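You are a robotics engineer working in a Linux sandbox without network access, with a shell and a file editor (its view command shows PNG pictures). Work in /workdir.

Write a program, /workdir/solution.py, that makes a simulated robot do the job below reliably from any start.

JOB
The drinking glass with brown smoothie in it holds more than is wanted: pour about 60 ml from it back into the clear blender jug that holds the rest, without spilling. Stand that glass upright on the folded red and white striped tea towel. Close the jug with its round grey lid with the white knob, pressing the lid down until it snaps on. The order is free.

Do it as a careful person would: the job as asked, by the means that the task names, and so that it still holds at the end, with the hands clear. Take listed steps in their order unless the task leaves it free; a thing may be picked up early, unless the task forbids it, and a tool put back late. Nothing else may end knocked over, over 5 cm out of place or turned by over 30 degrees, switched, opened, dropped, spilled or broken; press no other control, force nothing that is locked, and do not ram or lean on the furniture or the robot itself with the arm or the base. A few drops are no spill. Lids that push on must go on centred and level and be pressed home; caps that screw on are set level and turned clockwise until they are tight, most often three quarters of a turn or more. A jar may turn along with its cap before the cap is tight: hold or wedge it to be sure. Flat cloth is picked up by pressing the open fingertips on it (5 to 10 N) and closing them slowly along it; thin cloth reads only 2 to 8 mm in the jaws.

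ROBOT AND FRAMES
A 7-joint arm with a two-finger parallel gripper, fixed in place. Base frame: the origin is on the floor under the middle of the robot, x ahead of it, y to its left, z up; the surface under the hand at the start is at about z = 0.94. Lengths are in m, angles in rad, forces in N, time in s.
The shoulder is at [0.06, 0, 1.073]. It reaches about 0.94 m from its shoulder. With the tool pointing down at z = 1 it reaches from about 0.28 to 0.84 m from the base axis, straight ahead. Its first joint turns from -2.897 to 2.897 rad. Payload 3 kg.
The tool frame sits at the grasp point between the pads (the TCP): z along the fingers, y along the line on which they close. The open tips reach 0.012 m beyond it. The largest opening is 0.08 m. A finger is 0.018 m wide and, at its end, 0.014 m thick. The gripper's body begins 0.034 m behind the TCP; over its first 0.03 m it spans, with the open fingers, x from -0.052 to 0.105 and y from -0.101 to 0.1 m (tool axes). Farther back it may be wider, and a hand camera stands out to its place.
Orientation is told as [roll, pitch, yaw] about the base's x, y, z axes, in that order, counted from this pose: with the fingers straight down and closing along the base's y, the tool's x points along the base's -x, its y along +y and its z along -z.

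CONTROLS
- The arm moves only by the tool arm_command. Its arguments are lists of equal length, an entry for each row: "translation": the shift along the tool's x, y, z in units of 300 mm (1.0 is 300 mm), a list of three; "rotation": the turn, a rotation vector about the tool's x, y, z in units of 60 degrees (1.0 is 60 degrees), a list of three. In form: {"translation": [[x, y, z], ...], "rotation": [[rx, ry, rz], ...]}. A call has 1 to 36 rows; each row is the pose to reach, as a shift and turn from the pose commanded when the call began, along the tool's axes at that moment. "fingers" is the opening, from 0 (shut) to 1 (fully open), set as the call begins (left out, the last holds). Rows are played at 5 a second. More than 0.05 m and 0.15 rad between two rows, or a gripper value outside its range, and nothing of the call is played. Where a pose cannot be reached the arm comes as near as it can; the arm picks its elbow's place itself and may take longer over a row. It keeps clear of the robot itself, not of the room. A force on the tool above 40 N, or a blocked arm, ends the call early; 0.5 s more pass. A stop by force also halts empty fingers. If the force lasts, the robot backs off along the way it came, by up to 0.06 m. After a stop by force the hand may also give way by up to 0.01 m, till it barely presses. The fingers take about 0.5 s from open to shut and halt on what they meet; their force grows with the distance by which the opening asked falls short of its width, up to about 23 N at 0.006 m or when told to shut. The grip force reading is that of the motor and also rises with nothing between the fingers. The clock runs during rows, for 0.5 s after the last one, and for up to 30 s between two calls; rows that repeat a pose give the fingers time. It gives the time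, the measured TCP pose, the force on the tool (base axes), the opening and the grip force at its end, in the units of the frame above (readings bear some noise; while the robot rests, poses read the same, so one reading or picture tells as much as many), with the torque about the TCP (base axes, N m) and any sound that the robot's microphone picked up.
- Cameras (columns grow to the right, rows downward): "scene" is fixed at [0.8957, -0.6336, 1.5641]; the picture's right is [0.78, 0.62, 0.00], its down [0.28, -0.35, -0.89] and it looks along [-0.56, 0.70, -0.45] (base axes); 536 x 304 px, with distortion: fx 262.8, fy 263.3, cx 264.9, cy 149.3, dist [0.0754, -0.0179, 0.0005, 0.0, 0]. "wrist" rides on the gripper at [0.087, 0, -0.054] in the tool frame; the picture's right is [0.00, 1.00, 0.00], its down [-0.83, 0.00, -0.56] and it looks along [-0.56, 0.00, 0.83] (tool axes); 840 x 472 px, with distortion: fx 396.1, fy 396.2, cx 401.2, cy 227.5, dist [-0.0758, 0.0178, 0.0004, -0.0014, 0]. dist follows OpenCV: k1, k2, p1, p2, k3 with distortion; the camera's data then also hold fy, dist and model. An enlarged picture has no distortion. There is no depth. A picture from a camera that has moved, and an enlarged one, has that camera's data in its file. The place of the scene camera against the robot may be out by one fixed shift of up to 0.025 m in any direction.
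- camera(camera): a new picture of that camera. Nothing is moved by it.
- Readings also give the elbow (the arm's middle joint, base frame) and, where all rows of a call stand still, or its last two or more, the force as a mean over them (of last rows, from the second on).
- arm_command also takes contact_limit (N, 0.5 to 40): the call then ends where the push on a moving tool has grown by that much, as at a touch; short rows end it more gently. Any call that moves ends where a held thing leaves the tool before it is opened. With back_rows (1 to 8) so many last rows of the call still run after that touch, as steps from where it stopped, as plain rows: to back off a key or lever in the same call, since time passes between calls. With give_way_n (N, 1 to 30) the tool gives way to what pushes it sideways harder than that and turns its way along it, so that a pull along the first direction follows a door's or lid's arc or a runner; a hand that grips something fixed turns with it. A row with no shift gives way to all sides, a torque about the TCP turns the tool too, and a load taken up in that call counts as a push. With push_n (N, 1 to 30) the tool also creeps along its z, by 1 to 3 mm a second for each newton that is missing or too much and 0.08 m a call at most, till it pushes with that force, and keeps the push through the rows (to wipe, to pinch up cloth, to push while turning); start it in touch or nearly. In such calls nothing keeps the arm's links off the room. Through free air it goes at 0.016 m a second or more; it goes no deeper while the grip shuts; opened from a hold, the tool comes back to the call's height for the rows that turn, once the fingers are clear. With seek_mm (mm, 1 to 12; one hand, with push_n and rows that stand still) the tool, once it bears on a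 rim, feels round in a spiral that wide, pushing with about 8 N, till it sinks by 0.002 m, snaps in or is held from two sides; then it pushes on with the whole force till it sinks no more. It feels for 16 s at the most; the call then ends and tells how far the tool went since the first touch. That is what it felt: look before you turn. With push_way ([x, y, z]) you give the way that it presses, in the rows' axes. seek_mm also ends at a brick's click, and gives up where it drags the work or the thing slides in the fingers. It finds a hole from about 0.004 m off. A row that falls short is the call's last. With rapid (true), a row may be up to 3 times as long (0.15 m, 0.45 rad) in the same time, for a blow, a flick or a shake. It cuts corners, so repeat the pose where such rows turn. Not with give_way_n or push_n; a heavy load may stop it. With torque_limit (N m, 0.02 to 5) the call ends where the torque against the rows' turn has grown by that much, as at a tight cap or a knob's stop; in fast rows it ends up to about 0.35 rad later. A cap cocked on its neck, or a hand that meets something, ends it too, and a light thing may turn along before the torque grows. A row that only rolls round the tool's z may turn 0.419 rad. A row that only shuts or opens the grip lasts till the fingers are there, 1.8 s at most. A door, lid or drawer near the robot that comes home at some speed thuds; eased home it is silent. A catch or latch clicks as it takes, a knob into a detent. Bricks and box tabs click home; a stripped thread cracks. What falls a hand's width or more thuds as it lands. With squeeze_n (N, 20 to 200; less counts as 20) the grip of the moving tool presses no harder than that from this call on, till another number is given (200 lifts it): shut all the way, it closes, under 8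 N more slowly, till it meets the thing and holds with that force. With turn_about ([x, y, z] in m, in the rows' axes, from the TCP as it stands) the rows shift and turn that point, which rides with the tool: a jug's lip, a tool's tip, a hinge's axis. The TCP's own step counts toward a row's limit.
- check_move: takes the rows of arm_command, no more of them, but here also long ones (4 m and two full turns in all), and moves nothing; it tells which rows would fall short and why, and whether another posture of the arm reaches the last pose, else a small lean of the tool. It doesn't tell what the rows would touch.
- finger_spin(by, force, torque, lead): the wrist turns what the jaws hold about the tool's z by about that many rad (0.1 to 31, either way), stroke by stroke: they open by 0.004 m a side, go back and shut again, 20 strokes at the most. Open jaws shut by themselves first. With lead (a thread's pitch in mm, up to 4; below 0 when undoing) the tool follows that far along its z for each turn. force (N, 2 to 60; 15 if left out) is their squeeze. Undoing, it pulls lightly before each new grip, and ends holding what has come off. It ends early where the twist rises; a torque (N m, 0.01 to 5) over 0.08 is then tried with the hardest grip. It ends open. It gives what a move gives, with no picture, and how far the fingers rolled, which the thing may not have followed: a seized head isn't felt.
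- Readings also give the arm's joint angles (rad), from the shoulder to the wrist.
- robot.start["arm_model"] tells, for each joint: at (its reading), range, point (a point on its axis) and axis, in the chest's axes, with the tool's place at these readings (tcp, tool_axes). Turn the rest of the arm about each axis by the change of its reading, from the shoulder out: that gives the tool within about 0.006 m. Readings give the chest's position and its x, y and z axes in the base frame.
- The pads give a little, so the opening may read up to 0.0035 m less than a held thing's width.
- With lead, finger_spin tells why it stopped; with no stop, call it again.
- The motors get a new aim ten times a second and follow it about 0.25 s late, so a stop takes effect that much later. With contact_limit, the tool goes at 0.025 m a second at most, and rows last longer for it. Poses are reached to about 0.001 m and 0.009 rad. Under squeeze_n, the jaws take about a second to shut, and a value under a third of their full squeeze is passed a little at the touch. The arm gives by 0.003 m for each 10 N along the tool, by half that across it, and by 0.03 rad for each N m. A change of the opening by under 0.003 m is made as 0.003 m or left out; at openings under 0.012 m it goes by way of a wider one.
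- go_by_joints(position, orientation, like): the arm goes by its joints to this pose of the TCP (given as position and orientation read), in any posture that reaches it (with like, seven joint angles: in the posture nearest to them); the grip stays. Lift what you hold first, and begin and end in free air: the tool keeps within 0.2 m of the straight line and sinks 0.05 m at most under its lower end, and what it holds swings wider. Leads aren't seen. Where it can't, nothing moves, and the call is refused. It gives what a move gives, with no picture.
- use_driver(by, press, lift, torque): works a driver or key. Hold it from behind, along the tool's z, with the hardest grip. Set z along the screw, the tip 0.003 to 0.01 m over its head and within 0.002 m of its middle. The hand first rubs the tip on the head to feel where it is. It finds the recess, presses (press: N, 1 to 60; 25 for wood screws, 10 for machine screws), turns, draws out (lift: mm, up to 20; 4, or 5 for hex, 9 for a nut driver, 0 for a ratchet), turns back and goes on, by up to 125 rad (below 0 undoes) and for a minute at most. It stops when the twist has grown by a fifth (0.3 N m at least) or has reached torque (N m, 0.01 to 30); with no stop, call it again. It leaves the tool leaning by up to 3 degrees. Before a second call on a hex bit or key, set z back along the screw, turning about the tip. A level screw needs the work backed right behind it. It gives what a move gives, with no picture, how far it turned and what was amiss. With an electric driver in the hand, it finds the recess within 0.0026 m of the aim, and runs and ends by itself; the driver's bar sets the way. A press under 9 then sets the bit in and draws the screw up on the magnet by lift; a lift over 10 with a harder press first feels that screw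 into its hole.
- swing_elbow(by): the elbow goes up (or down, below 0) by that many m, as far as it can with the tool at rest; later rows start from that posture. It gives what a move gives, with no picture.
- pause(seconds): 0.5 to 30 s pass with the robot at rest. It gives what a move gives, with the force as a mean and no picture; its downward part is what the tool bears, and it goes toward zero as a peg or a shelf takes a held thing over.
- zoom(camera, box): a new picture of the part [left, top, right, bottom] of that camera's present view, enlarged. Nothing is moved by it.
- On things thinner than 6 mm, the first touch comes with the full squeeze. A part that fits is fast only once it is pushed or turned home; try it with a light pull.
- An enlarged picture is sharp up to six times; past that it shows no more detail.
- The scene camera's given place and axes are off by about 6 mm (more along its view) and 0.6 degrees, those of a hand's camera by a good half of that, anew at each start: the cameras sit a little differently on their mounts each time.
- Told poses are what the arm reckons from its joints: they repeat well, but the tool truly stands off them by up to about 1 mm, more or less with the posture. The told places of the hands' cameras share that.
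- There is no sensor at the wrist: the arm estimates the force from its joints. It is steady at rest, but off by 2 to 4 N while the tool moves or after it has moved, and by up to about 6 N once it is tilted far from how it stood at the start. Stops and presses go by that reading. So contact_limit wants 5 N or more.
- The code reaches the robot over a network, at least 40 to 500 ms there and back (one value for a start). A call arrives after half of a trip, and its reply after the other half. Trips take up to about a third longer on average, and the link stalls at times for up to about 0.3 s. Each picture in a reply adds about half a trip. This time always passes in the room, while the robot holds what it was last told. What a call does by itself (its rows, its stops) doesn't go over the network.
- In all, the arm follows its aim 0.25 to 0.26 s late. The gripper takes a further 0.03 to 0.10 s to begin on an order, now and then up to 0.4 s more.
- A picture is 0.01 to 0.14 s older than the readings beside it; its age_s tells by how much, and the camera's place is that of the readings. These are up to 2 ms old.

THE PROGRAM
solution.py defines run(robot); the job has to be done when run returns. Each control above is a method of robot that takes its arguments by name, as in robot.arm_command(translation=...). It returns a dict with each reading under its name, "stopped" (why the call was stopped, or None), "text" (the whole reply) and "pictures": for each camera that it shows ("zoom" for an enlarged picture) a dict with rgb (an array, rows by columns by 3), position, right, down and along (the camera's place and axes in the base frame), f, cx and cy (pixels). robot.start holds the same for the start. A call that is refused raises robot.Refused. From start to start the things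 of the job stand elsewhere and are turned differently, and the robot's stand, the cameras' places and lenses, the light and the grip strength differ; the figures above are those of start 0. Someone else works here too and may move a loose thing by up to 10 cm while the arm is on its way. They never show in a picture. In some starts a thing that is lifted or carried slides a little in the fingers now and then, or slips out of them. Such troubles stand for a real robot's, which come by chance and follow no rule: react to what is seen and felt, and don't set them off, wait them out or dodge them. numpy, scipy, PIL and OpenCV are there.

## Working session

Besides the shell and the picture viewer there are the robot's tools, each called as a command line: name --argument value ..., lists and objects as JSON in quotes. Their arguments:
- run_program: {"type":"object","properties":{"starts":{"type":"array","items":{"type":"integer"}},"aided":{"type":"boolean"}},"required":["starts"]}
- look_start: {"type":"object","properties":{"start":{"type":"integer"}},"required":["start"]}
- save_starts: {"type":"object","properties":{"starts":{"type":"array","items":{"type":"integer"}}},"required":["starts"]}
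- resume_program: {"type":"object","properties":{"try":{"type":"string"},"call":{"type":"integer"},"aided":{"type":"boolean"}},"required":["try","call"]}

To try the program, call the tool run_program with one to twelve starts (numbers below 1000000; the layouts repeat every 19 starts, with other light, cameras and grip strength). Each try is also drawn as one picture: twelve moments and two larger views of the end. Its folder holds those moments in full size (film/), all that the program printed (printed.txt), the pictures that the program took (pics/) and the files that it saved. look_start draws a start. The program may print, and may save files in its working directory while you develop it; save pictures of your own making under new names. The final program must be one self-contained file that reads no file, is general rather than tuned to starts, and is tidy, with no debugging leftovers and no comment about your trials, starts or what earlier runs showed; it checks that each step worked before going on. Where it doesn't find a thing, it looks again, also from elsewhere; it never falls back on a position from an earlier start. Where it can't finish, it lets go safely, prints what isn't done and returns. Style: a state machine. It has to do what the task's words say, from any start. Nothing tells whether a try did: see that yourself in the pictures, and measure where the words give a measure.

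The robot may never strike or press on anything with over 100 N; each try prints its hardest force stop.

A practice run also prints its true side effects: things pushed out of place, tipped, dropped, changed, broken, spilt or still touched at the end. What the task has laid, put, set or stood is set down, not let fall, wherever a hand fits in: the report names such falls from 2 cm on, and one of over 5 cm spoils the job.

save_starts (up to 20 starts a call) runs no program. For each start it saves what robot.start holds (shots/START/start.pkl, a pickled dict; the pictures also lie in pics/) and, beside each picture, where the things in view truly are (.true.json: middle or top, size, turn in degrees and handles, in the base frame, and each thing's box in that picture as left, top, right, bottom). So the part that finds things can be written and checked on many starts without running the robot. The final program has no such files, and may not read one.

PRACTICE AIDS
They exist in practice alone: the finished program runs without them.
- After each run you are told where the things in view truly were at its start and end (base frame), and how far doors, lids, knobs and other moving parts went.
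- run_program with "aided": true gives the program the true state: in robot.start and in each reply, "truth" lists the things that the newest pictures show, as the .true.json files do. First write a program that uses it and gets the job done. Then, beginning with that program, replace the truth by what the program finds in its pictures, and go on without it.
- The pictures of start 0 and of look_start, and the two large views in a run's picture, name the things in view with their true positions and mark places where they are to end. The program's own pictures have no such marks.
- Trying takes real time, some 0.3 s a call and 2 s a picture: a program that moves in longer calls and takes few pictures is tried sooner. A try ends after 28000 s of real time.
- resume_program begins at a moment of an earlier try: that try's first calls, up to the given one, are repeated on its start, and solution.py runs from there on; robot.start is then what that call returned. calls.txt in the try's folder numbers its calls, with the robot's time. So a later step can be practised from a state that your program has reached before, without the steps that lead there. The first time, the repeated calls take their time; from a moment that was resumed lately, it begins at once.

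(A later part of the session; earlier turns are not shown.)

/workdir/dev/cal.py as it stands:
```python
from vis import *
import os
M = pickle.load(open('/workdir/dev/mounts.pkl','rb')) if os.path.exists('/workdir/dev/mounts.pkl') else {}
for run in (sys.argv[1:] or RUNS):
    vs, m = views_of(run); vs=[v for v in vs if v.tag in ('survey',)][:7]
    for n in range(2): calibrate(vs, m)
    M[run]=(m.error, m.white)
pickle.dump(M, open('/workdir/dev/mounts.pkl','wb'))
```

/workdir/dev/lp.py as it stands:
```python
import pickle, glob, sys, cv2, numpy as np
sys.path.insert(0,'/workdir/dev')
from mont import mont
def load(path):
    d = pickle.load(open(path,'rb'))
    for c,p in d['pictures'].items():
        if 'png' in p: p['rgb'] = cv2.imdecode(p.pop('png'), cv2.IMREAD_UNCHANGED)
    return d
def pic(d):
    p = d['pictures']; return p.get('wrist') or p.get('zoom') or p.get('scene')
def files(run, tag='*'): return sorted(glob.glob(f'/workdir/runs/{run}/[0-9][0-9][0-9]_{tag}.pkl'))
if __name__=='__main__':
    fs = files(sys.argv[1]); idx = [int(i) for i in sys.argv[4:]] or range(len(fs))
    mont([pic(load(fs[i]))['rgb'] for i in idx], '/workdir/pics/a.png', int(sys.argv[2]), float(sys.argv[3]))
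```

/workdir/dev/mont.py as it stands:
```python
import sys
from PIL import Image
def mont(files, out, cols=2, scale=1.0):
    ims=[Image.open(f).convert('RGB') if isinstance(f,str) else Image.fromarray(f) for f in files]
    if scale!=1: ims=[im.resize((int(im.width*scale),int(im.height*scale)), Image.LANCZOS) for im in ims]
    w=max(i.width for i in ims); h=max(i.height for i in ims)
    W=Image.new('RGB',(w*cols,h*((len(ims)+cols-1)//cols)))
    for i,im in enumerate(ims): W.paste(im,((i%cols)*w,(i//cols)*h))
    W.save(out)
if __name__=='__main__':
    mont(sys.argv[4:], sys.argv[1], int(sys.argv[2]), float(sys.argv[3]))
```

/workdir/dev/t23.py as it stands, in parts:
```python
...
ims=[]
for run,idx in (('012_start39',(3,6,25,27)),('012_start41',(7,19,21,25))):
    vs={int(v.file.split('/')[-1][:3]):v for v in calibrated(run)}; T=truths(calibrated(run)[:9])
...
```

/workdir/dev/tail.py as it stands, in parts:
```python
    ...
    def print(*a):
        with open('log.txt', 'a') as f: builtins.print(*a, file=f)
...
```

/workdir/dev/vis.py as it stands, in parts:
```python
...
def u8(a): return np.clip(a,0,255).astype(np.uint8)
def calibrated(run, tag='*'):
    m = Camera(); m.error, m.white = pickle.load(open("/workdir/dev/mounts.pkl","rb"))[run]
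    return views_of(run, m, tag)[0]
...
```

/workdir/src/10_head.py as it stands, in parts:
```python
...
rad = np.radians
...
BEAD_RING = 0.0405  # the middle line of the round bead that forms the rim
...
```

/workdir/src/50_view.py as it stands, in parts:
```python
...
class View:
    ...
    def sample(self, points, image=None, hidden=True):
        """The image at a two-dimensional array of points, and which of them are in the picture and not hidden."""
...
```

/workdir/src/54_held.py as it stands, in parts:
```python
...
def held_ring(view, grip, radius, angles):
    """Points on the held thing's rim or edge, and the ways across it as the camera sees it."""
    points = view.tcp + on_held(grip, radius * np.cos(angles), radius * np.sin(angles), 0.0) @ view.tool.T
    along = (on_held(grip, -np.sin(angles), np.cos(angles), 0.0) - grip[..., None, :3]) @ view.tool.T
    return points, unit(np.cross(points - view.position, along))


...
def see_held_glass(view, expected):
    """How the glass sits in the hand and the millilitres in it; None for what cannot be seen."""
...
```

```bash
cd /workdir; grep -v "route\|jug (arr" runs/014_start38/log.txt | head -50 | cut -c1-200; echo ------; grep -v "route\|jug (arr" runs/014_start40/log.txt | head -60 | cut -c1-200
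```

```text
survey 0.0
   found [ 0.7294 -0.1531  0.94  ] 0.0 [ 0.5801 -0.2694  0.94  ] 0.0 [ 0.4435 -0.0235  0.94  ] [0.5497 0.2038 0.94  ] 0.14141705376139982 1.710422666954443 [ 0.0018  0.0024  0.0029 -0.0012  0.0002  0.
take_glass 52.1
   glass [ 0.7286 -0.1528  0.94  ] 0.0009
   glass [ 0.728  -0.1525  0.94  ] 0.0006
   grip [60.2 -0.4 -4.9] [14.3 -0.2] 0.0732 tilt 0.2 V 92.8 (0.78, 0.78)
   grip [60.3 -0.7 -4.5] [14.2 -0.2] 0.0732 tilt 0.6 V 93.0 (0.76, 0.78)
carry_glass 76.7
carry_glass: the glass is not in the hand
recover 86.1
survey 93.3
   found None 0.017 [ 0.5801 -0.2688  0.94  ] 0.0 [ 0.4435 -0.0235  0.94  ] [0.546  0.2011 0.94  ] 0.14141400108516747 1.6057029118347832 [ 0.0024  0.0023  0.0029 -0.0011 -0.0002  0.0017]
survey: not found: glass
recover 154.7
survey 157.5
   found None 0.017 [ 0.5798 -0.2697  0.94  ] 0.0 [ 0.4435 -0.0235  0.94  ] [0.5458 0.2011 0.94  ] 0.14141256366708502 1.6057029118347832 [ 0.0021  0.0022  0.003  -0.0013  0.0001  0.0011]
survey: not found: glass
recover 218.3
survey 221.2
   found None 0.017 [ 0.5799 -0.2696  0.94  ] 0.0 [ 0.4435 -0.0235  0.94  ] [0.5455 0.201  0.94  ] 0.14147407057090639 1.5707963267948966 [ 0.002   0.0025  0.003  -0.0008 -0.      0.0012]
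survey: not found: glass
recover 278.9
survey 281.7
   found None 0.017 [ 0.5799 -0.2695  0.94  ] 0.0 [ 0.4435 -0.0235  0.94  ] [0.5449 0.2003 0.94  ] 0.1410700906213419 1.6057029118347832 [ 0.0019  0.0022  0.0032 -0.0015  0.0001  0.0006]
survey: not found: glass
recover 335.0
survey 337.9
   found None 0.017 [ 0.5797 -0.2697  0.94  ] 0.0 [ 0.4435 -0.0235  0.94  ] [0.5455 0.2011 0.94  ] 0.14109328872529714 1.6057029118347832 [ 0.0021  0.0023  0.0033 -0.0014 -0.0002  0.0019]
survey: not found: glass
recover 392.4
survey 395.3
   found [ 0.8374 -0.6281  0.94  ] 0.0 [ 0.5797 -0.2694  0.94  ] 0.0 [ 0.4435 -0.0235  0.94  ] [0.5459 0.2008 0.94  ] 0.14111322338350735 1.5707963267948966 [ 0.0023  0.0023  0.003  -0.0014 -0.0001  0
take_glass 449.9
take_glass: no clear way was found
recover 457.7
survey 463.9
   found None 0.017 [ 0.5801 -0.2694  0.94  ] 0.0 [ 0.4435 -0.0235  0.94  ] [0.5459 0.2013 0.94  ] 0.14144924838396647 1.6057029118347832 [ 0.0021  0.002   0.0027 -0.0017  0.      0.0008]
survey: not found: glass
recover 518.0
survey 520.8
   found None 0.017 [ 0.5798 -0.2701  0.94  ] 0.0 [ 0.4435 -0.0235  0.94  ] [0.5454 0.2008 0.94  ] 0.14127379471993662 1.6057029118347832 [ 0.002   0.0025  0.0029 -0.0009 -0.      0.0007]
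survey: not found: glass
recover 574.6
survey 577.5
   found [ 0.8315 -0.6153  0.94  ] 0.017 [ 0.5799 -0.2697  0.94  ] 0.0 [ 0.4435 -0.0235  0.94  ] [0.5459 0.2013 0.94  ] 0.14116738979171367 1.5707963267948966 [ 0.0023  0.0024  0.0031 -0.001  -0.0005 
take_glass 640.1
take_glass: no clear way was found
recover 649.3
survey 655.6
   found None 0.017 [ 0.5802 -0.2692  0.94  ] 0.0 [ 0.4435 -0.0235  0.94  ] [0.5459 0.2009 0.94  ] 0.14137434856664644 1.6057029118347832 [ 0.0023  0.002   0.0029 -0.002  -0.0004  0.0009]
------
survey 0.0
   found [ 0.8859 -0.2033  0.94  ] 0.0 [ 0.5795 -0.2691  0.94  ] 0.0 [ 0.575 -0.045  0.94 ] [0.5086 0.2589 0.94  ] 0.14159378638953998 2.9670597283903604 [-0.0022  0.0013 -0.0035 -0.0002  0.0021  0.00
take_glass 60.3
   glass [ 0.8858 -0.2035  0.94  ] 0.0002
   glass [ 0.8872 -0.2037  0.94  ] 0.0014
   grip [61.3 -0.2 -5.2] [13.9  0.1] 0.0734 tilt 0.1 V 89.4 (0.73, 0.79)
   grip [63.7 -0.2 -2.4] [12.7  0. ] 0.0725 tilt 1.4 V 88.3 (0.91, 0.66)
carry_glass 85.4
   grip [64.1  0.8 -1.3] [13.7  0.1] 0.0722 tilt 1.1 V 87.6 (0.55, 0.61)
   grip [64.4  0.5 -0.8] [13.9 -0. ] 0.0722 tilt 17.7 V 88.3 (0.6, 0.62)
pour 102.3
   grip [65.2  1.   0.4] [11.7  0.2] 0.0722 tilt 47.1 V 87.8 (0.96, 0.69)
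   jug seen [0.0006 0.0012 0.    ] (0.46, 0.56)
   grip [63.8  0.8  0.8] [7. 0.] 0.0722 tilt 67.3 V None (0.57, 0.26)
   grip [65.4  0.7  0.4] [11.2  0.1] 0.0722 tilt 72.7 V None (0.95, 0.09)
   grip [66.8  1.3  5.6] [7.7 0.2] 0.0718 tilt 3.6 V 67.1 (1.0, 0.55)
   grip [67.2  0.9  5.7] [8.1 0.2] 0.0718 tilt 17.4 V 65.3 (0.91, 0.57)
   POUR aim 36.6 reached 72.73 expected 60.2 left 67.1 extra lag 1.17 poured 20.6
pour 134.1
stand_glass 134.1
   grip [67.3  0.4  5.5] [7.5 0.2] 0.0718 tilt 28.5 V 66.2 (0.94, 0.55)
   towel [-0.0035 -0.001   0.    ] (0.66, np.float64(0.006))
   grip [68.5  0.1  8. ] [ 5.3 -0.1] 0.0715 tilt 7.8 V None (0.92, 0.0)
   towel None (0.12, np.float64(0.009))
   grip [68.3  0.1  7.8] [ 5.4 -0.1] 0.0715 tilt 7.7 V None (0.95, 0.0)
   touch True -0.0008 [ 0.  -2.5  0.4] 
   glass [ 0.5746 -0.0441  0.94  ] 0.001
   towel [-0.0035 -0.0035  0.    ] (0.46, np.float64(0.003))
take_glass 164.1
   glass [ 0.5747 -0.0441  0.94  ] 0.0
   glass [ 0.5748 -0.0447  0.94  ] 0.0006
   grip [61.5  0.3 -5. ] [14.1  0.2] 0.0727 tilt 0.2 V 64.7 (0.82, 0.68)
   grip [64.2  0.5 -2.1] [11.5  0.2] 0.0722 tilt 2.6 V 64.6 (0.82, 0.61)
carry_glass 179.8
   grip [64.2  1.  -2.1] [11.3  0.3] 0.0722 tilt 0.3 V 65.4 (0.97, 0.64)
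pour 188.8
   grip [70.7  1.   3.1] [9. 0.] 0.0713 tilt 47.4 V 64.8 (0.94, 0.52)
   jug seen [ 0.0005 -0.0006  0.    ] (0.6, 0.55)
   grip [70.8  0.9  2.7] [8.9 0. ] 0.0713 tilt 66.3 V None (0.94, 0.28)
   grip [71.   0.7  2.5] [8.8 0. ] 0.0708 tilt 78.1 V None (0.98, 0.24)
   grip [74.3  0.6  5.9] [5.9 0.1] 0.0706 tilt 3.0 V None (0.87, 0.0)
   grip [74.2  0.8  6. ] [6. 0.] 0.0703 tilt 17.8 V None (0.85, 0.0)
   grip [74.3  0.6  6. ] [5.7 0.2] 0.0703 tilt 36.5 V None (0.8, 0.17)
pour: the level in the glass cannot be read
recover 226.0
stand_glass 231.6
   grip [77.  -0.2 11.3] [0.4 0. ] 0.0698 tilt 35.3 V None (0.71, 0.0)
   towel None (0.39, np.float64(0.048))
stand_glass: the towel is not where it was
recover 243.3
put_glass_back 246.4
   grip [74.7  1.6 17.6] [-11.3   0.3] 0.0694 tilt 24.2 V None (0.8, 0.0)
   touch True -0.0052 [ 3.1 -2.   0.3] 
survey 269.4
   found [ 0.5634 -0.0268  0.94  ] 0.017 [ 0.5795 -0.2694  0.94  ] 0.0 [ 0.5745 -0.0435  0.94  ] [0.5087 0.2588 0.94  ] 0.1466974915636683 2.9670597283903604 [-0.0024  0.0014 -0.0035  0.0001  0.0026  
take_glass 337.1
   glass [ 0.5642 -0.0274  0.94  ] 0.0009
   glass [ 0.5644 -0.027   0.94  ] 0.0005
   grip [60.6  0.8 -6.1] [14.2  0.2] 0.0734 tilt 0.2 V 36.0 (0.77, 0.72)
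take_glass: the glass is not in the hand
```

```bash
cd /workdir && grep -v "route\|jug (arr" runs/014_start43/log.txt | head -90 | cut -c1-200; echo ------; grep -v "route\|jug (arr" runs/014_start44/log.txt | cut -c1-200
```

```text
survey 0.0
   found [ 0.5926 -0.1007  0.94  ] 0.0 [ 0.5807 -0.2714  0.94  ] 0.0 [ 0.3835 -0.2035  0.94  ] [0.4083 0.3632 0.94  ] 0.1409294084278715 0.9773843811168246 [ 0.0008  0.0008 -0.0002  0.0062  0.0023  0.
take_glass 69.9
   glass [ 0.5912 -0.1007  0.94  ] 0.0014
   glass [ 0.5908 -0.101   0.94  ] 0.0004
   grip [61.   1.1 -5. ] [14.5  0. ] 0.0726 tilt 0.5 V 101.4 (0.75, 0.69)
   grip [60.7  1.1 -5.1] [14.4  0.1] 0.0726 tilt 0.3 V 101.3 (0.67, 0.71)
carry_glass 97.8
   grip [60.9  0.2 -5.1] [14.3  0.1] 0.0726 tilt 0.1 V 102.2 (0.72, 0.65)
   grip [60.9  0.5 -5.1] [14.3  0.1] 0.0726 tilt 17.9 V 102.3 (0.62, 0.71)
pour 113.4
   grip [60.5  0.5 -5. ] [14.3  0. ] 0.0726 tilt 45.2 V 102.3 (0.76, 0.77)
   jug seen [-0.0006  0.0008  0.    ] (0.62, 0.7)
   grip [60.8  0.6 -5.2] [14.3 -0. ] 0.0726 tilt 60.6 V None (0.76, 0.14)
   grip [60.5  0.4 -4.9] [14.8  0.1] 0.0718 tilt 74.0 V None (0.74, 0.29)
   grip [64.3  0.4 -5.6] [16.1 -0.1] 0.0718 tilt 1.4 V 51.4 (0.76, 0.75)
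   POUR aim 51.2 reached 74.0 expected 52.5 left 51.4 extra lag -0.18 poured 50.8
pour 141.5
   grip [64.2  0.6 -5.3] [16.2 -0.2] 0.0718 tilt 44.7 V 50.8 (0.78, 0.64)
   jug seen [ 0.0003 -0.0009  0.    ] (0.55, 0.66)
   grip [64.5  0.1 -4.7] [14.6 -0.1] 0.0718 tilt 70.1 V None (0.69, 0.34)
   grip [64.2  0.4 -4.6] [13.6 -0.1] 0.0718 tilt 76.6 V 46.5 (0.6, 0.46)
   grip [64.6  0.3 -5.7] [16.1 -0. ] 0.0718 tilt 2.3 V 49.4 (0.78, 0.81)
   grip [64.3  0.  -5.1] [16.  -0.1] 0.0718 tilt 17.8 V 49.9 (0.71, 0.77)
   POUR aim 42.2 reached 76.62 expected 37.2 left 49.4 extra lag 2.08 poured 52.8
pour 175.1
   grip [64.3  0.2 -4.9] [16.  -0.2] 0.0718 tilt 45.0 V 48.6 (0.79, 0.64)
   jug seen [ 0.0001 -0.0001  0.    ] (0.51, 0.61)
   grip [64.1  0.2 -4.6] [13.4  0. ] 0.0718 tilt 71.5 V 42.8 (0.56, 0.38)
   grip [64.4  0.4 -5. ] [16.7  0.1] 0.0707 tilt 74.5 V 37.8 (0.73, 0.36)
   grip [70.7  0.4 -5.4] [14.7 -0. ] 0.0707 tilt 2.0 V 45.6 (0.84, 0.74)
   POUR aim 42.2 reached 74.49 expected 49.4 left 45.6 extra lag -0.74 poured 56.6
pour 201.3
stand_glass 201.3
   grip [70.4  0.7 -5.6] [14.6  0.1] 0.0707 tilt 21.3 V 46.0 (0.94, 0.62)
   towel [-0.003   0.0025  0.    ] (0.76, np.float64(0.006))
   grip [70.7  0.5 -5.7] [14.6  0. ] 0.0707 tilt 0.2 V 45.6 (0.94, 0.73)
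   towel [-0.0025 -0.0026  0.    ] (0.35, np.float64(0.006))
   grip [70.5  0.7 -5.6] [14.6  0. ] 0.0707 tilt 0.1 V 45.6 (0.92, 0.61)
   touch True -0.0013 [-2.1  1.3 -0.5] 
   glass [ 0.3841 -0.2033  0.94  ] 0.0006
   towel [ 0.    -0.005  0.   ] (0.49, np.float64(0.003))
take_lid 236.5
   JUG SAYS 59.5 handle None
   lid [ 0.5816 -0.2712  0.94  ] 0.0009
   lid [ 0.5815 -0.2716  0.94  ] 0.0004
   lid grip [ 0.6  0.6 17.9] [89.5  0.1] 0.0375 0.9
seat_lid 263.0
   lid grip [-1.2  0.1 18.8] [89.2 -0.7] 0.0373 0.87
   lid grip [-1.7 -0.1 18.4] [89.3 -0.3] 0.0373 0.81
   jug seen [0.0008 0.0004 0.    ] [-0.001  0.001  0.   ] (0.62, 0.58)
   lid grip [-1.6  0.6 18.3] [89.5 -0.4] 0.0373 0.9
   touch True 0.001 [-3.2  3.2 -0.8] 
press_lid 284.3
   push [0.4065 0.3635 1.2103] [-5.07  4.65 12.99] snap
   lid on (array([-0.001 ,  0.0014, -0.0013]), np.float64(0.5)) 0.99
inspect 296.4
   inspect [ 0.3848 -0.2024  0.94  ] None
inspect: the glass is not seen on the towel
recover 302.8
survey 307.3
   jug None
   jug None
   jug None
   jug None
   found [ 0.3851 -0.2026  0.94  ] 0.017 None 0.235 [ 0.3815 -0.2035  0.94  ] None 0.14682366284888354 None [ 0.0011  0.0007 -0.0003  0.0059  0.0019  0.0015]
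survey: not found: lid, jug
recover 371.4
survey 375.5
   found [ 0.3848 -0.2026  0.94  ] 0.017 [0.4079 0.3643 0.94  ] 0.235 [ 0.3815 -0.2035  0.94  ] [0.4079 0.3643 0.94  ] 0.14682366284888354 None [ 0.0011  0.0008 -0.0002  0.0059  0.0018  0.002 ]
inspect 410.1
   inspect [ 0.3842 -0.2034  0.94  ] None
inspect: the glass is not seen on the towel
recover 437.3
survey 441.7
   jug None
   jug None
   jug None
   jug None
   jug None
   jug None
   jug None
   jug None
   jug None
   jug None
   jug None
   jug None
   found [ 0.385  -0.2027  0.94  ] 0.017 None 0.235 [ 0.3815 -0.2035  0.94  ] None 0.14682366284888354 None [ 0.0009  0.0005 -0.0002  0.0058  0.002   0.0015]
survey: not found: lid, jug
recover 539.0
------
survey 0.0
   found [0.6111 0.0604 0.94  ] 0.0 [ 0.5791 -0.2694  0.94  ] 0.0 [ 0.364 -0.082  0.94 ] [0.5521 0.302  0.94  ] 0.14136994929824587 3.9793506945470716 [ 0.003   0.0001  0.005  -0.0003 -0.0048 -0.0002]
take_glass 55.4
   glass [0.6114 0.0599 0.94  ] 0.0005
   glass [0.6115 0.0597 0.94  ] 0.0002
   grip [60.8 -0.3 -5.3] [14.1  0. ] 0.0733 tilt 0.3 V 103.6 (0.51, 0.66)
take_glass: the glass is not seen in the hand
recover 80.6
stand_glass 86.5
stand_glass: the glass is not seen in the hand
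recover 93.5
put_glass_back 99.9
   grip [64.7 -0.4  4.7] [ 6.5 -0. ] 0.0775 tilt 7.2 V 35.1 (0.29, 0.77)
   touch True 0.0071 [-1.7  1.7 -2. ] 
   touch True 0.0069 [-1.7  1.6  0.1] 
survey 122.9
   found [0.6087 0.0655 0.94  ] 0.0 [ 0.5795 -0.2695  0.94  ] 0.0 [ 0.3635 -0.0815  0.94  ] [0.552  0.3024 0.94  ] 0.14154394059351727 3.9793506945470716 [ 0.0031 -0.0005  0.0048 -0.0009 -0.0049 -0.00
take_glass 193.5
   glass [0.6096 0.0661 0.94  ] 0.0011
   glass [0.6099 0.0658 0.94  ] 0.0005
   grip [61.2  0.2 -5.6] [14.3  0. ] 0.0733 tilt 0.4 V 103.7 (0.53, 0.72)
   grip [61.4  0.5 -6. ] [14.5  0. ] 0.0733 tilt 0.5 V 103.7 (0.48, 0.77)
carry_glass 217.7
   grip [63.6  0.7 -2.3] [13.   0.1] 0.0728 tilt 1.4 V 103.2 (0.65, 0.68)
   grip [63.7  0.6 -2.4] [12.9  0.1] 0.0728 tilt 18.1 V 103.8 (0.58, 0.8)
pour 230.1
   grip [64.1  0.5 -2.6] [12.8  0. ] 0.0728 tilt 45.0 V 103.8 (0.62, 0.83)
   jug seen [ 0.0018 -0.0004  0.    ] (0.46, 0.34)
   grip [64.2  0.5 -2.5] [12.5  0. ] 0.0728 tilt 60.8 V None (0.63, 0.34)
   grip [65.3 -0.  -1.1] [10.  0.] 0.0723 tilt 76.4 V 45.8 (0.36, 0.47)
   grip [64.4  0.7 -0.6] [13.7  0.2] 0.0723 tilt 3.4 V 53.3 (0.71, 0.62)
   grip [64.6  0.5 -0.3] [12.8  0.3] 0.0723 tilt 18.9 V 58.4 (0.56, 0.81)
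   POUR aim 52.2 reached 76.41 expected 39.2 left 53.3 extra lag 2.56 poured 49.9
pour 258.5
   grip [65.2  0.5 -0.5] [13.   0.3] 0.0723 tilt 44.8 V 57.4 (0.8, 0.76)
   jug seen [-0.0015  0.0009  0.    ] (0.37, 0.48)
   grip [64.9  0.9 -1. ] [13.5  0.2] 0.0723 tilt 67.7 V None (0.74, 0.26)
   grip [65.   0.7 -0.6] [11.7  0.1] 0.0723 tilt 79.7 V None (0.68, 0.33)
   grip [64.2  0.8 -0.3] [13.8  0.3] 0.0723 tilt 2.0 V 27.4 (0.73, 0.57)
   grip [64.8  0.8 -0.5] [12.9  0.4] 0.0723 tilt 18.9 V 32.4 (0.64, 0.8)
   POUR aim 43.2 reached 79.7 expected 35.5 left 27.4 extra lag 0.49 poured 75.8
pour 287.7
stand_glass 287.7
   grip [68.6  0.1  3.8] [10.1  0.2] 0.0715 tilt 26.0 V 32.4 (0.97, 0.61)
   towel [ 0.001 -0.001  0.   ] (0.81, np.float64(0.009))
   grip [67.8  0.1  3.9] [10.   0.2] 0.0715 tilt 3.1 V 31.8 (1.0, 0.56)
   towel [ 0.0025 -0.0024  0.    ] (0.43, np.float64(0.006))
   grip [68.3  0.3  3.4] [10.1  0.1] 0.0715 tilt 3.1 V 31.9 (0.99, 0.57)
   touch True -0.0004 [-0.7  1.6 -2.7] 
   glass [ 0.3628 -0.0796  0.94  ] 0.002
   towel [ 0.    -0.005  0.   ] (0.52, np.float64(0.003))
take_lid 316.5
   JUG SAYS 73.8 handle 3.9793506945470716
   lid [ 0.5796 -0.2695  0.94  ] 0.0001
   lid [ 0.5797 -0.2698  0.94  ] 0.0003
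   lid grip [ 0.   0.  19.8] [89.4 -0.1] 0.0377 0.88
seat_lid 336.4
   lid grip [-0.7  0.9 19.8] [89. -0.] 0.0377 0.75
   lid grip [-1.   0.9 19.8] [89.2 -0.4] 0.0377 0.79
   jug seen [0.0004 0.0004 0.    ] [ 0.0009 -0.0014  0.    ] (0.49, 0.36)
   lid grip [-1.4  1.3 19.7] [89.1 -0.4] 0.0374 0.73
   touch True -0.0004 [1.5 1.7 1.3] 
press_lid 354.8
   push [0.5517 0.301  1.2114] [ 0.86  1.95 12.74] 
   push [0.5518 0.3017 1.2102] [ 3.4   3.35 20.18] snap
   lid on (array([ 0.0009,  0.0001, -0.0024]), np.float64(0.1)) 0.96
inspect 367.9
   inspect [ 0.3625 -0.0796  0.94  ] (array([ 0.3635, -0.0815,  0.94  ]), np.float64(1.3089969389957472))
Poured about 76 ml.
The job is done.
```

```bash
cd /workdir && grep -n -A9 "fingers': 0.0" runs/014_start38/trace.txt | head -14 | cut -c1-330; echo; grep -n -A9 "fingers': 0.0" runs/014_start44/trace.txt | head -14 | cut -c1-330; echo;  grep -n -A6 "fingers': 0.0" runs/014_start40/trace.txt | tail -8 | cut -c1-330; cat runs/014_start38/printed.txt | head; python3 - <<'EOF'
import sys; sys.path.insert(0,'dev')
from vis import *
a=files('014_start44'); b=files('014_start38')
fs=[f for f in a if 'take_glass' in f][2:4]+[f for f in a if 'put_glass' in f][:1]+[f for f in b if 'carry' in f][:1]
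for f in fs:
    d=load(f); print(f, d['reading']['position'], d['reading']['finger_gap'], [ (t['centre'],t['tilt']) for t in d['truth'] if 'patterned' in t['name']])
mont([pic(load(f))['rgb'] for f in fs],'pics/a.png',2,0.9)
EOF
```

```text
32:arm_command n=6 {'fingers': 0.0} t=74.0 p=[0.7185, -0.1525, 0.9927] F=[1.1, -2.4, -0.3] gap=0.0732 q=[0.51, 0.417, -0.805, 2.129, 2.637, 0.761, 0.616]  
33-picture 16 take_glass
34-arm_command n=9 {} t=76.7 p=[0.7176, -0.1534, 1.14] F=[1.3, -1.4, -4.2] gap=0.0732 q=[0.553, 0.122, -0.801, 2.028, 2.375, 0.429, 0.737]  
35-picture 17 take_glass
36-arm_command n=26 {} t=83.2 p=[0.5662, 0.1307, 1.2613] F=[2.4, -3.7, 1.3] gap=0.0786 q=[0.654, 0.01, -0.813, 1.878, 1.206, 1.841, 1.148]  
37-arm_command n=5 {} t=84.8 p=[0.5667, 0.1306, 1.2608] F=[0.9, -6.0, 4.2] gap=0.0786 q=[0.653, 0.016, -0.813, 1.876, 1.208, 1.845, 1.15]  
38-arm_command n=4 {} t=86.1 p=[0.5666, 0.1308, 1.2608] F=[0.8, -6.9, 4.8] gap=0.0786 q=[0.653, 0.014, -0.813, 1.876, 1.206, 1.843, 1.152]  
39-picture 18 carry_glass
40-arm_command n=2 {} t=87.2 p=[0.5664, 0.131, 1.2607] F=[0.7, -7.0, 4.6] gap=0.0786 q=[0.653, 0.014, -0.813, 1.876, 1.206, 1.843, 1.152]  
41-arm_command n=5 {'fingers': 1.0} t=89.6 p=[0.5671, 0.1297, 1.2609] F=[2.6, -2.4, 0.9] gap=0.0799 q=[0.651, 0.016, -0.813, 1.871, 1.201, 1.845, 1.148]  

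32:arm_command n=6 {'fingers': 0.0} t=76.8 p=[0.6076, 0.0511, 0.9919] F=[0.6, 2.8, 2.1] gap=0.0733 q=[0.654, 0.297, -0.918, 2.32, 1.7, 1.463, 0.675]  
33-picture 16 take_glass
34-arm_command n=9 {} t=80.6 p=[0.6074, 0.0508, 1.1406] F=[1.1, 3.2, -1.5] gap=0.078 q=[0.764, -0.159, -0.944, 2.286, 1.395, 1.157, 0.998]  
35-picture 17 take_glass
36-arm_command n=2 {} t=84.7 p=[0.6074, 0.0508, 1.1405] F=[1.3, 3.2, -1.5] gap=0.078 q=[0.764, -0.159, -0.944, 2.286, 1.395, 1.157, 0.998]  
37-arm_command n=6 {} t=86.5 p=[0.6074, 0.0507, 1.2005] F=[0.6, 2.5, -2.3] gap=0.078 q=[0.731, -0.262, -0.873, 2.234, 1.302, 1.11, 1.15]  
38-arm_command n=18 {} t=91.3 p=[0.456, -0.1733, 1.1588] F=[-2.4, 0.9, -3.0] gap=0.078 q=[0.059, 0.578, -0.836, 1.407, 0.433, 2.672, 0.0]  
39-arm_command n=8 {} t=93.5 p=[0.4556, -0.1735, 1.1585] F=[-1.7, -0.6, -4.2] gap=0.078 q=[0.26, 0.312, -0.927, 1.611, 0.353, 2.285, 0.115]  
40-picture 18 stand_glass
41-arm_command n=2 {} t=97.7 p=[0.4556, -0.1735, 1.1585] F=[-1.5, -0.3, -4.2] gap=0.078 q=[0.26, 0.312, -0.927, 1.611, 0.353, 2.285, 0.115]  
--
88:arm_command n=6 {'fingers': 0.0} t=213.7 p=[0.6125, 0.0562, 0.992] F=[-1.4, 0.7, 0.7] gap=0.0733 q=[-0.55, 0.548, 0.36, 1.806, 0.897, 1.662, 0.768]  
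89-picture 35 take_glass
90-arm_command n=9 {} t=217.7 p=[0.6123, 0.0566, 1.1399] F=[-1.5, 1.0, -3.4] gap=0.0733 q=[-0.585, 0.344, 0.379, 1.737, 0.99, 1.838, 0.97]  

--
151:arm_command n=6 {'fingers': 0.0} t=355.7 p=[0.5673, -0.036, 1.0094] F=[1.1, -0.4, 1.6] gap=0.0734 q=[-0.668, 0.476, 0.286, 1.84, 0.808, 1.819, 0.696]  
152-picture 57 take_glass
153-arm_command n=9 {} t=358.6 p=[0.5671, -0.0361, 1.1568] F=[1.9, -0.8, -2.3] gap=0.0792 q=[-0.695, 0.295, 0.291, 1.738, 0.915, 2.028, 0.902]  
154-picture 58 take_glass
155-arm_command n=2 {} t=360.0 p=[0.5671, -0.036, 1.1567] F=[1.9, -1.0, -2.3] gap=0.0792 q=[-0.695, 0.295, 0.291, 1.738, 0.915, 2.026, 0.902]  
156-arm_command n=5 {'fingers': 1.0} t=361.7 p=[0.567, -0.036, 1.1563] F=[1.6, -1.0, -2.4] gap=0.0799 q=[-0.695, 0.295, 0.291, 1.74, 0.915, 2.026, 0.902]  
157-arm_command n=8 {} t=364.0 p=[0.5813, -0.0821, 1.1687] F=[0.7, 0.2, -1.2] gap=0.0799 q=[-0.721, 0.396, 0.267, 1.567, 0.892, 2.11, 0.939]  
/workdir/runs/014_start44/016_take_glass.pkl [0.6076, 0.0511, 0.9919] 0.0733 [([0.611, 0.06, 0.997], 0)]
/workdir/runs/014_start44/017_take_glass.pkl [0.6074, 0.0508, 1.1406] 0.078 [([0.612, 0.061, 1.116], 1)]
/workdir/runs/014_start44/019_put_glass_back.pkl [0.613, 0.0482, 1.0215] 0.0775 [([0.611, 0.06, 0.999], 5)]
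/workdir/runs/014_start38/018_carry_glass.pkl [0.5666, 0.1308, 1.2608] 0.0786 [([0.568, 0.125, 1.236], 36)]
```

View /workdir/pics/a.png

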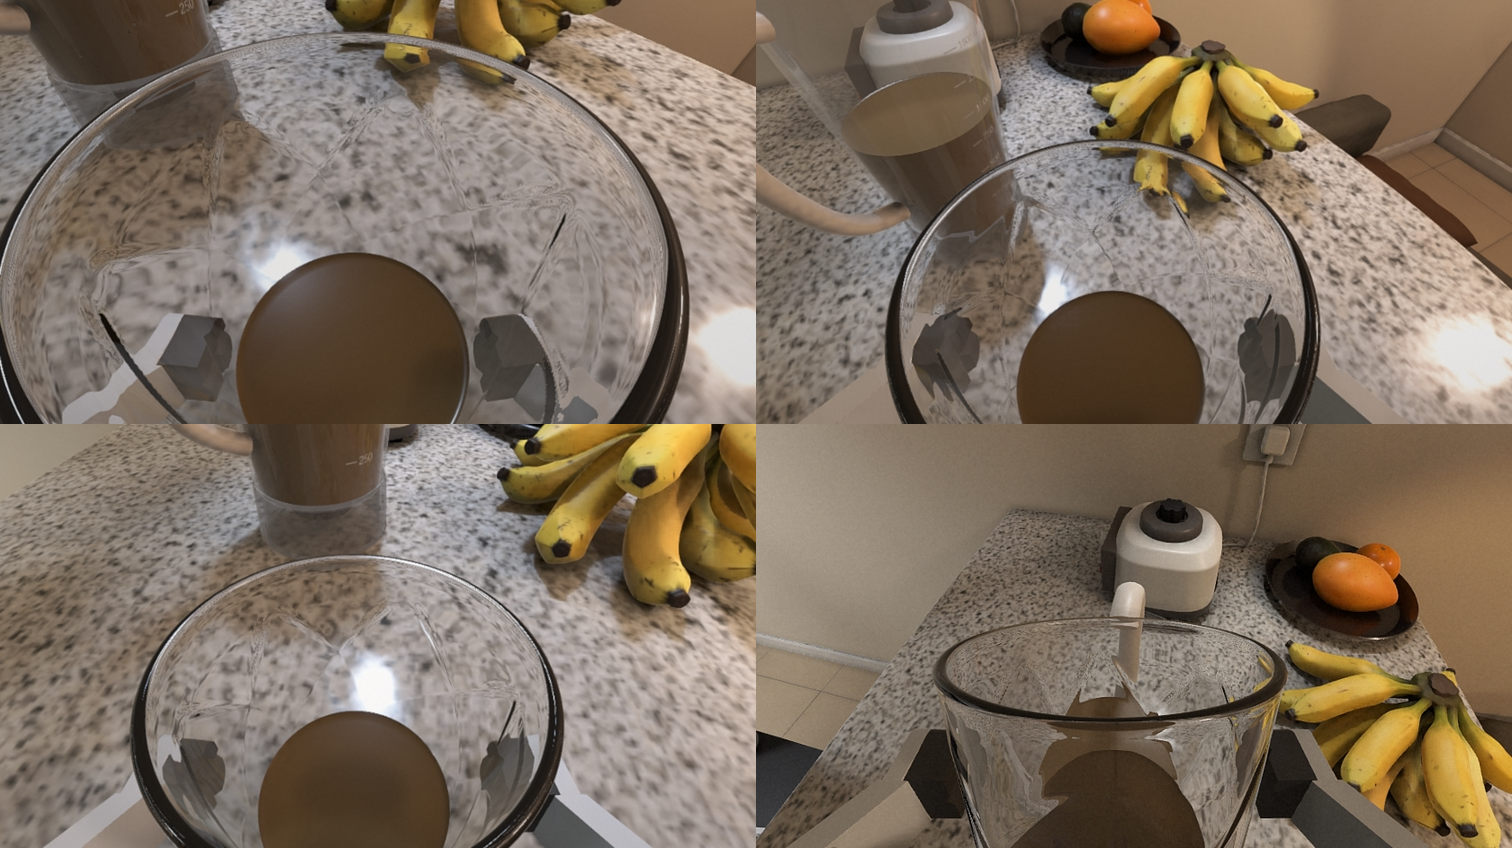

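```bash
cd /workdir && python3 dev/cal.py 014_start44 014_start43 014_start40 014_start38; ls runs/014_start44/*.pkl | sed 's#runs/014_start44/##g' | tail -32 | tr '\n' ' '; python3 dev/lp.py 014_start44 2 0.9 39 40 41 42 43 46
```

```text
031_survey.pkl 032_survey.pkl 033_take_glass.pkl 034_take_glass.pkl 035_take_glass.pkl 036_take_glass.pkl 037_carry_glass.pkl 038_carry_glass.pkl 039_pour.pkl 040_pour.pkl 041_pour.pkl 042_pour.pkl 043_pour.pkl 044_pour.pkl 045_pour.pkl 046_pour.pkl 047_pour.pkl 048_pour.pkl 049_stand_glass.pkl 050_stand_glass.pkl 051_stand_glass.pkl 052_stand_glass.pkl 053_take_lid.pkl 054_take_lid.pkl 055_take_lid.pkl 056_take_lid.pkl 057_seat_lid.pkl 058_seat_lid.pkl 059_seat_lid.pkl 060_press_lid.pkl 061_inspect.pkl 062_audit.pkl 
```

View /workdir/pics/a.png

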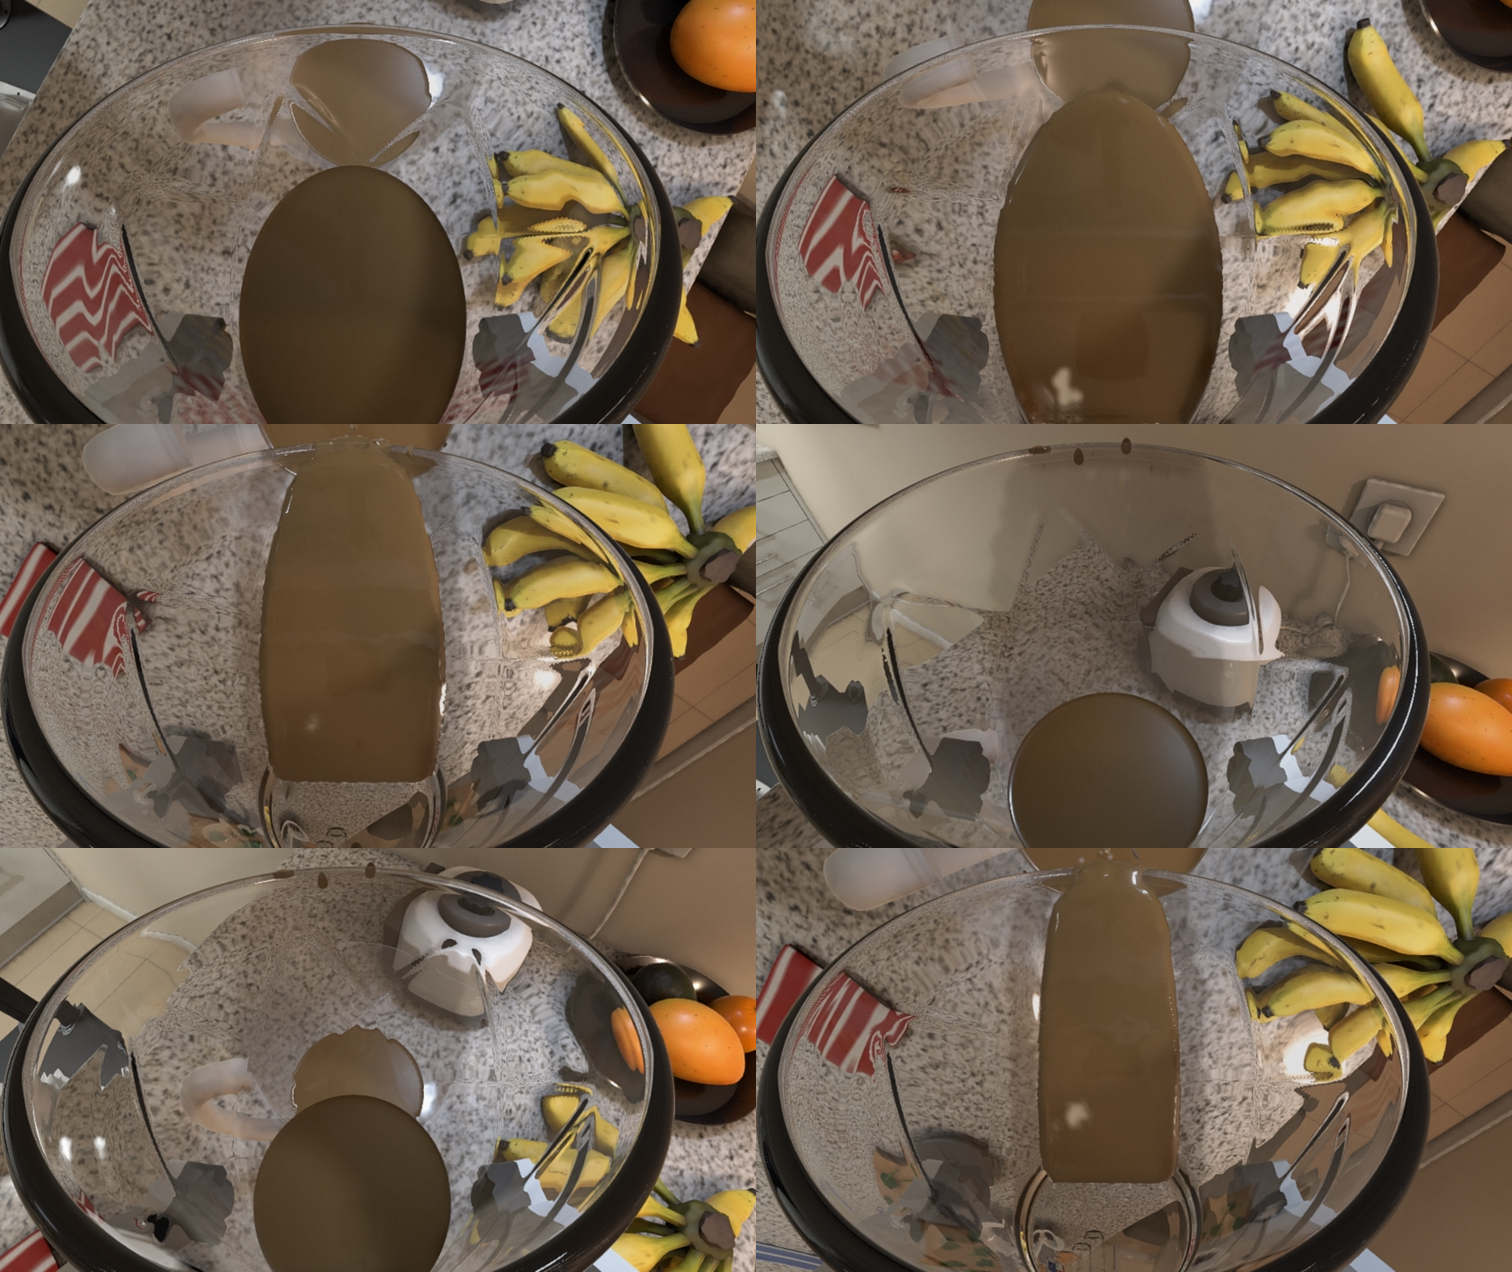

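```bash
cd /workdir && cat > dev/t24.py <<'EOF'
from vis import *
rows=[]
for run,idx,g in (('014_start44',(36,37,39,40),None),('014_start44',(41,42,43,46),None),('014_start43',(17,18,20,22),None),('014_start40',(19,21,22,24),None),('012_start41',(14,15,18),None),('012_start39',(14,15),None)):
    vs={int(v.file.split('/')[-1][:3]):v for v in calibrated(run)}
    g=np.array([0.0635,0,-0.003,rad(13),0])
    for i in idx:
        v=vs[i]; g2,vol=see_held_glass(v,g); 
        if g2 is not None: g=g2
        ang=rad(np.linspace(-180,180,1200)); p,w=held_ring(v,g,BEAD_RING,ang)
        off=np.linspace(-0.004,0.004,56)
        s,seen=v.sample(p[None]+off[:,None,None]*w[None],hidden=False)
        s=u8(s*seen[...,None]*1.3); s[[19,37],::20]=(0,255,0); s[0]=255
        cv2.putText(s,f'{run[-2:]}/{i} {np.degrees(g[3]):.1f}',(0,20),0,0.5,(255,255,0)); rows.append(s)
cv2.imwrite('/workdir/pics/a.png',np.vstack(rows)[...,::-1])
EOF
python3 dev/t24.py
```

```text
(no output)
```

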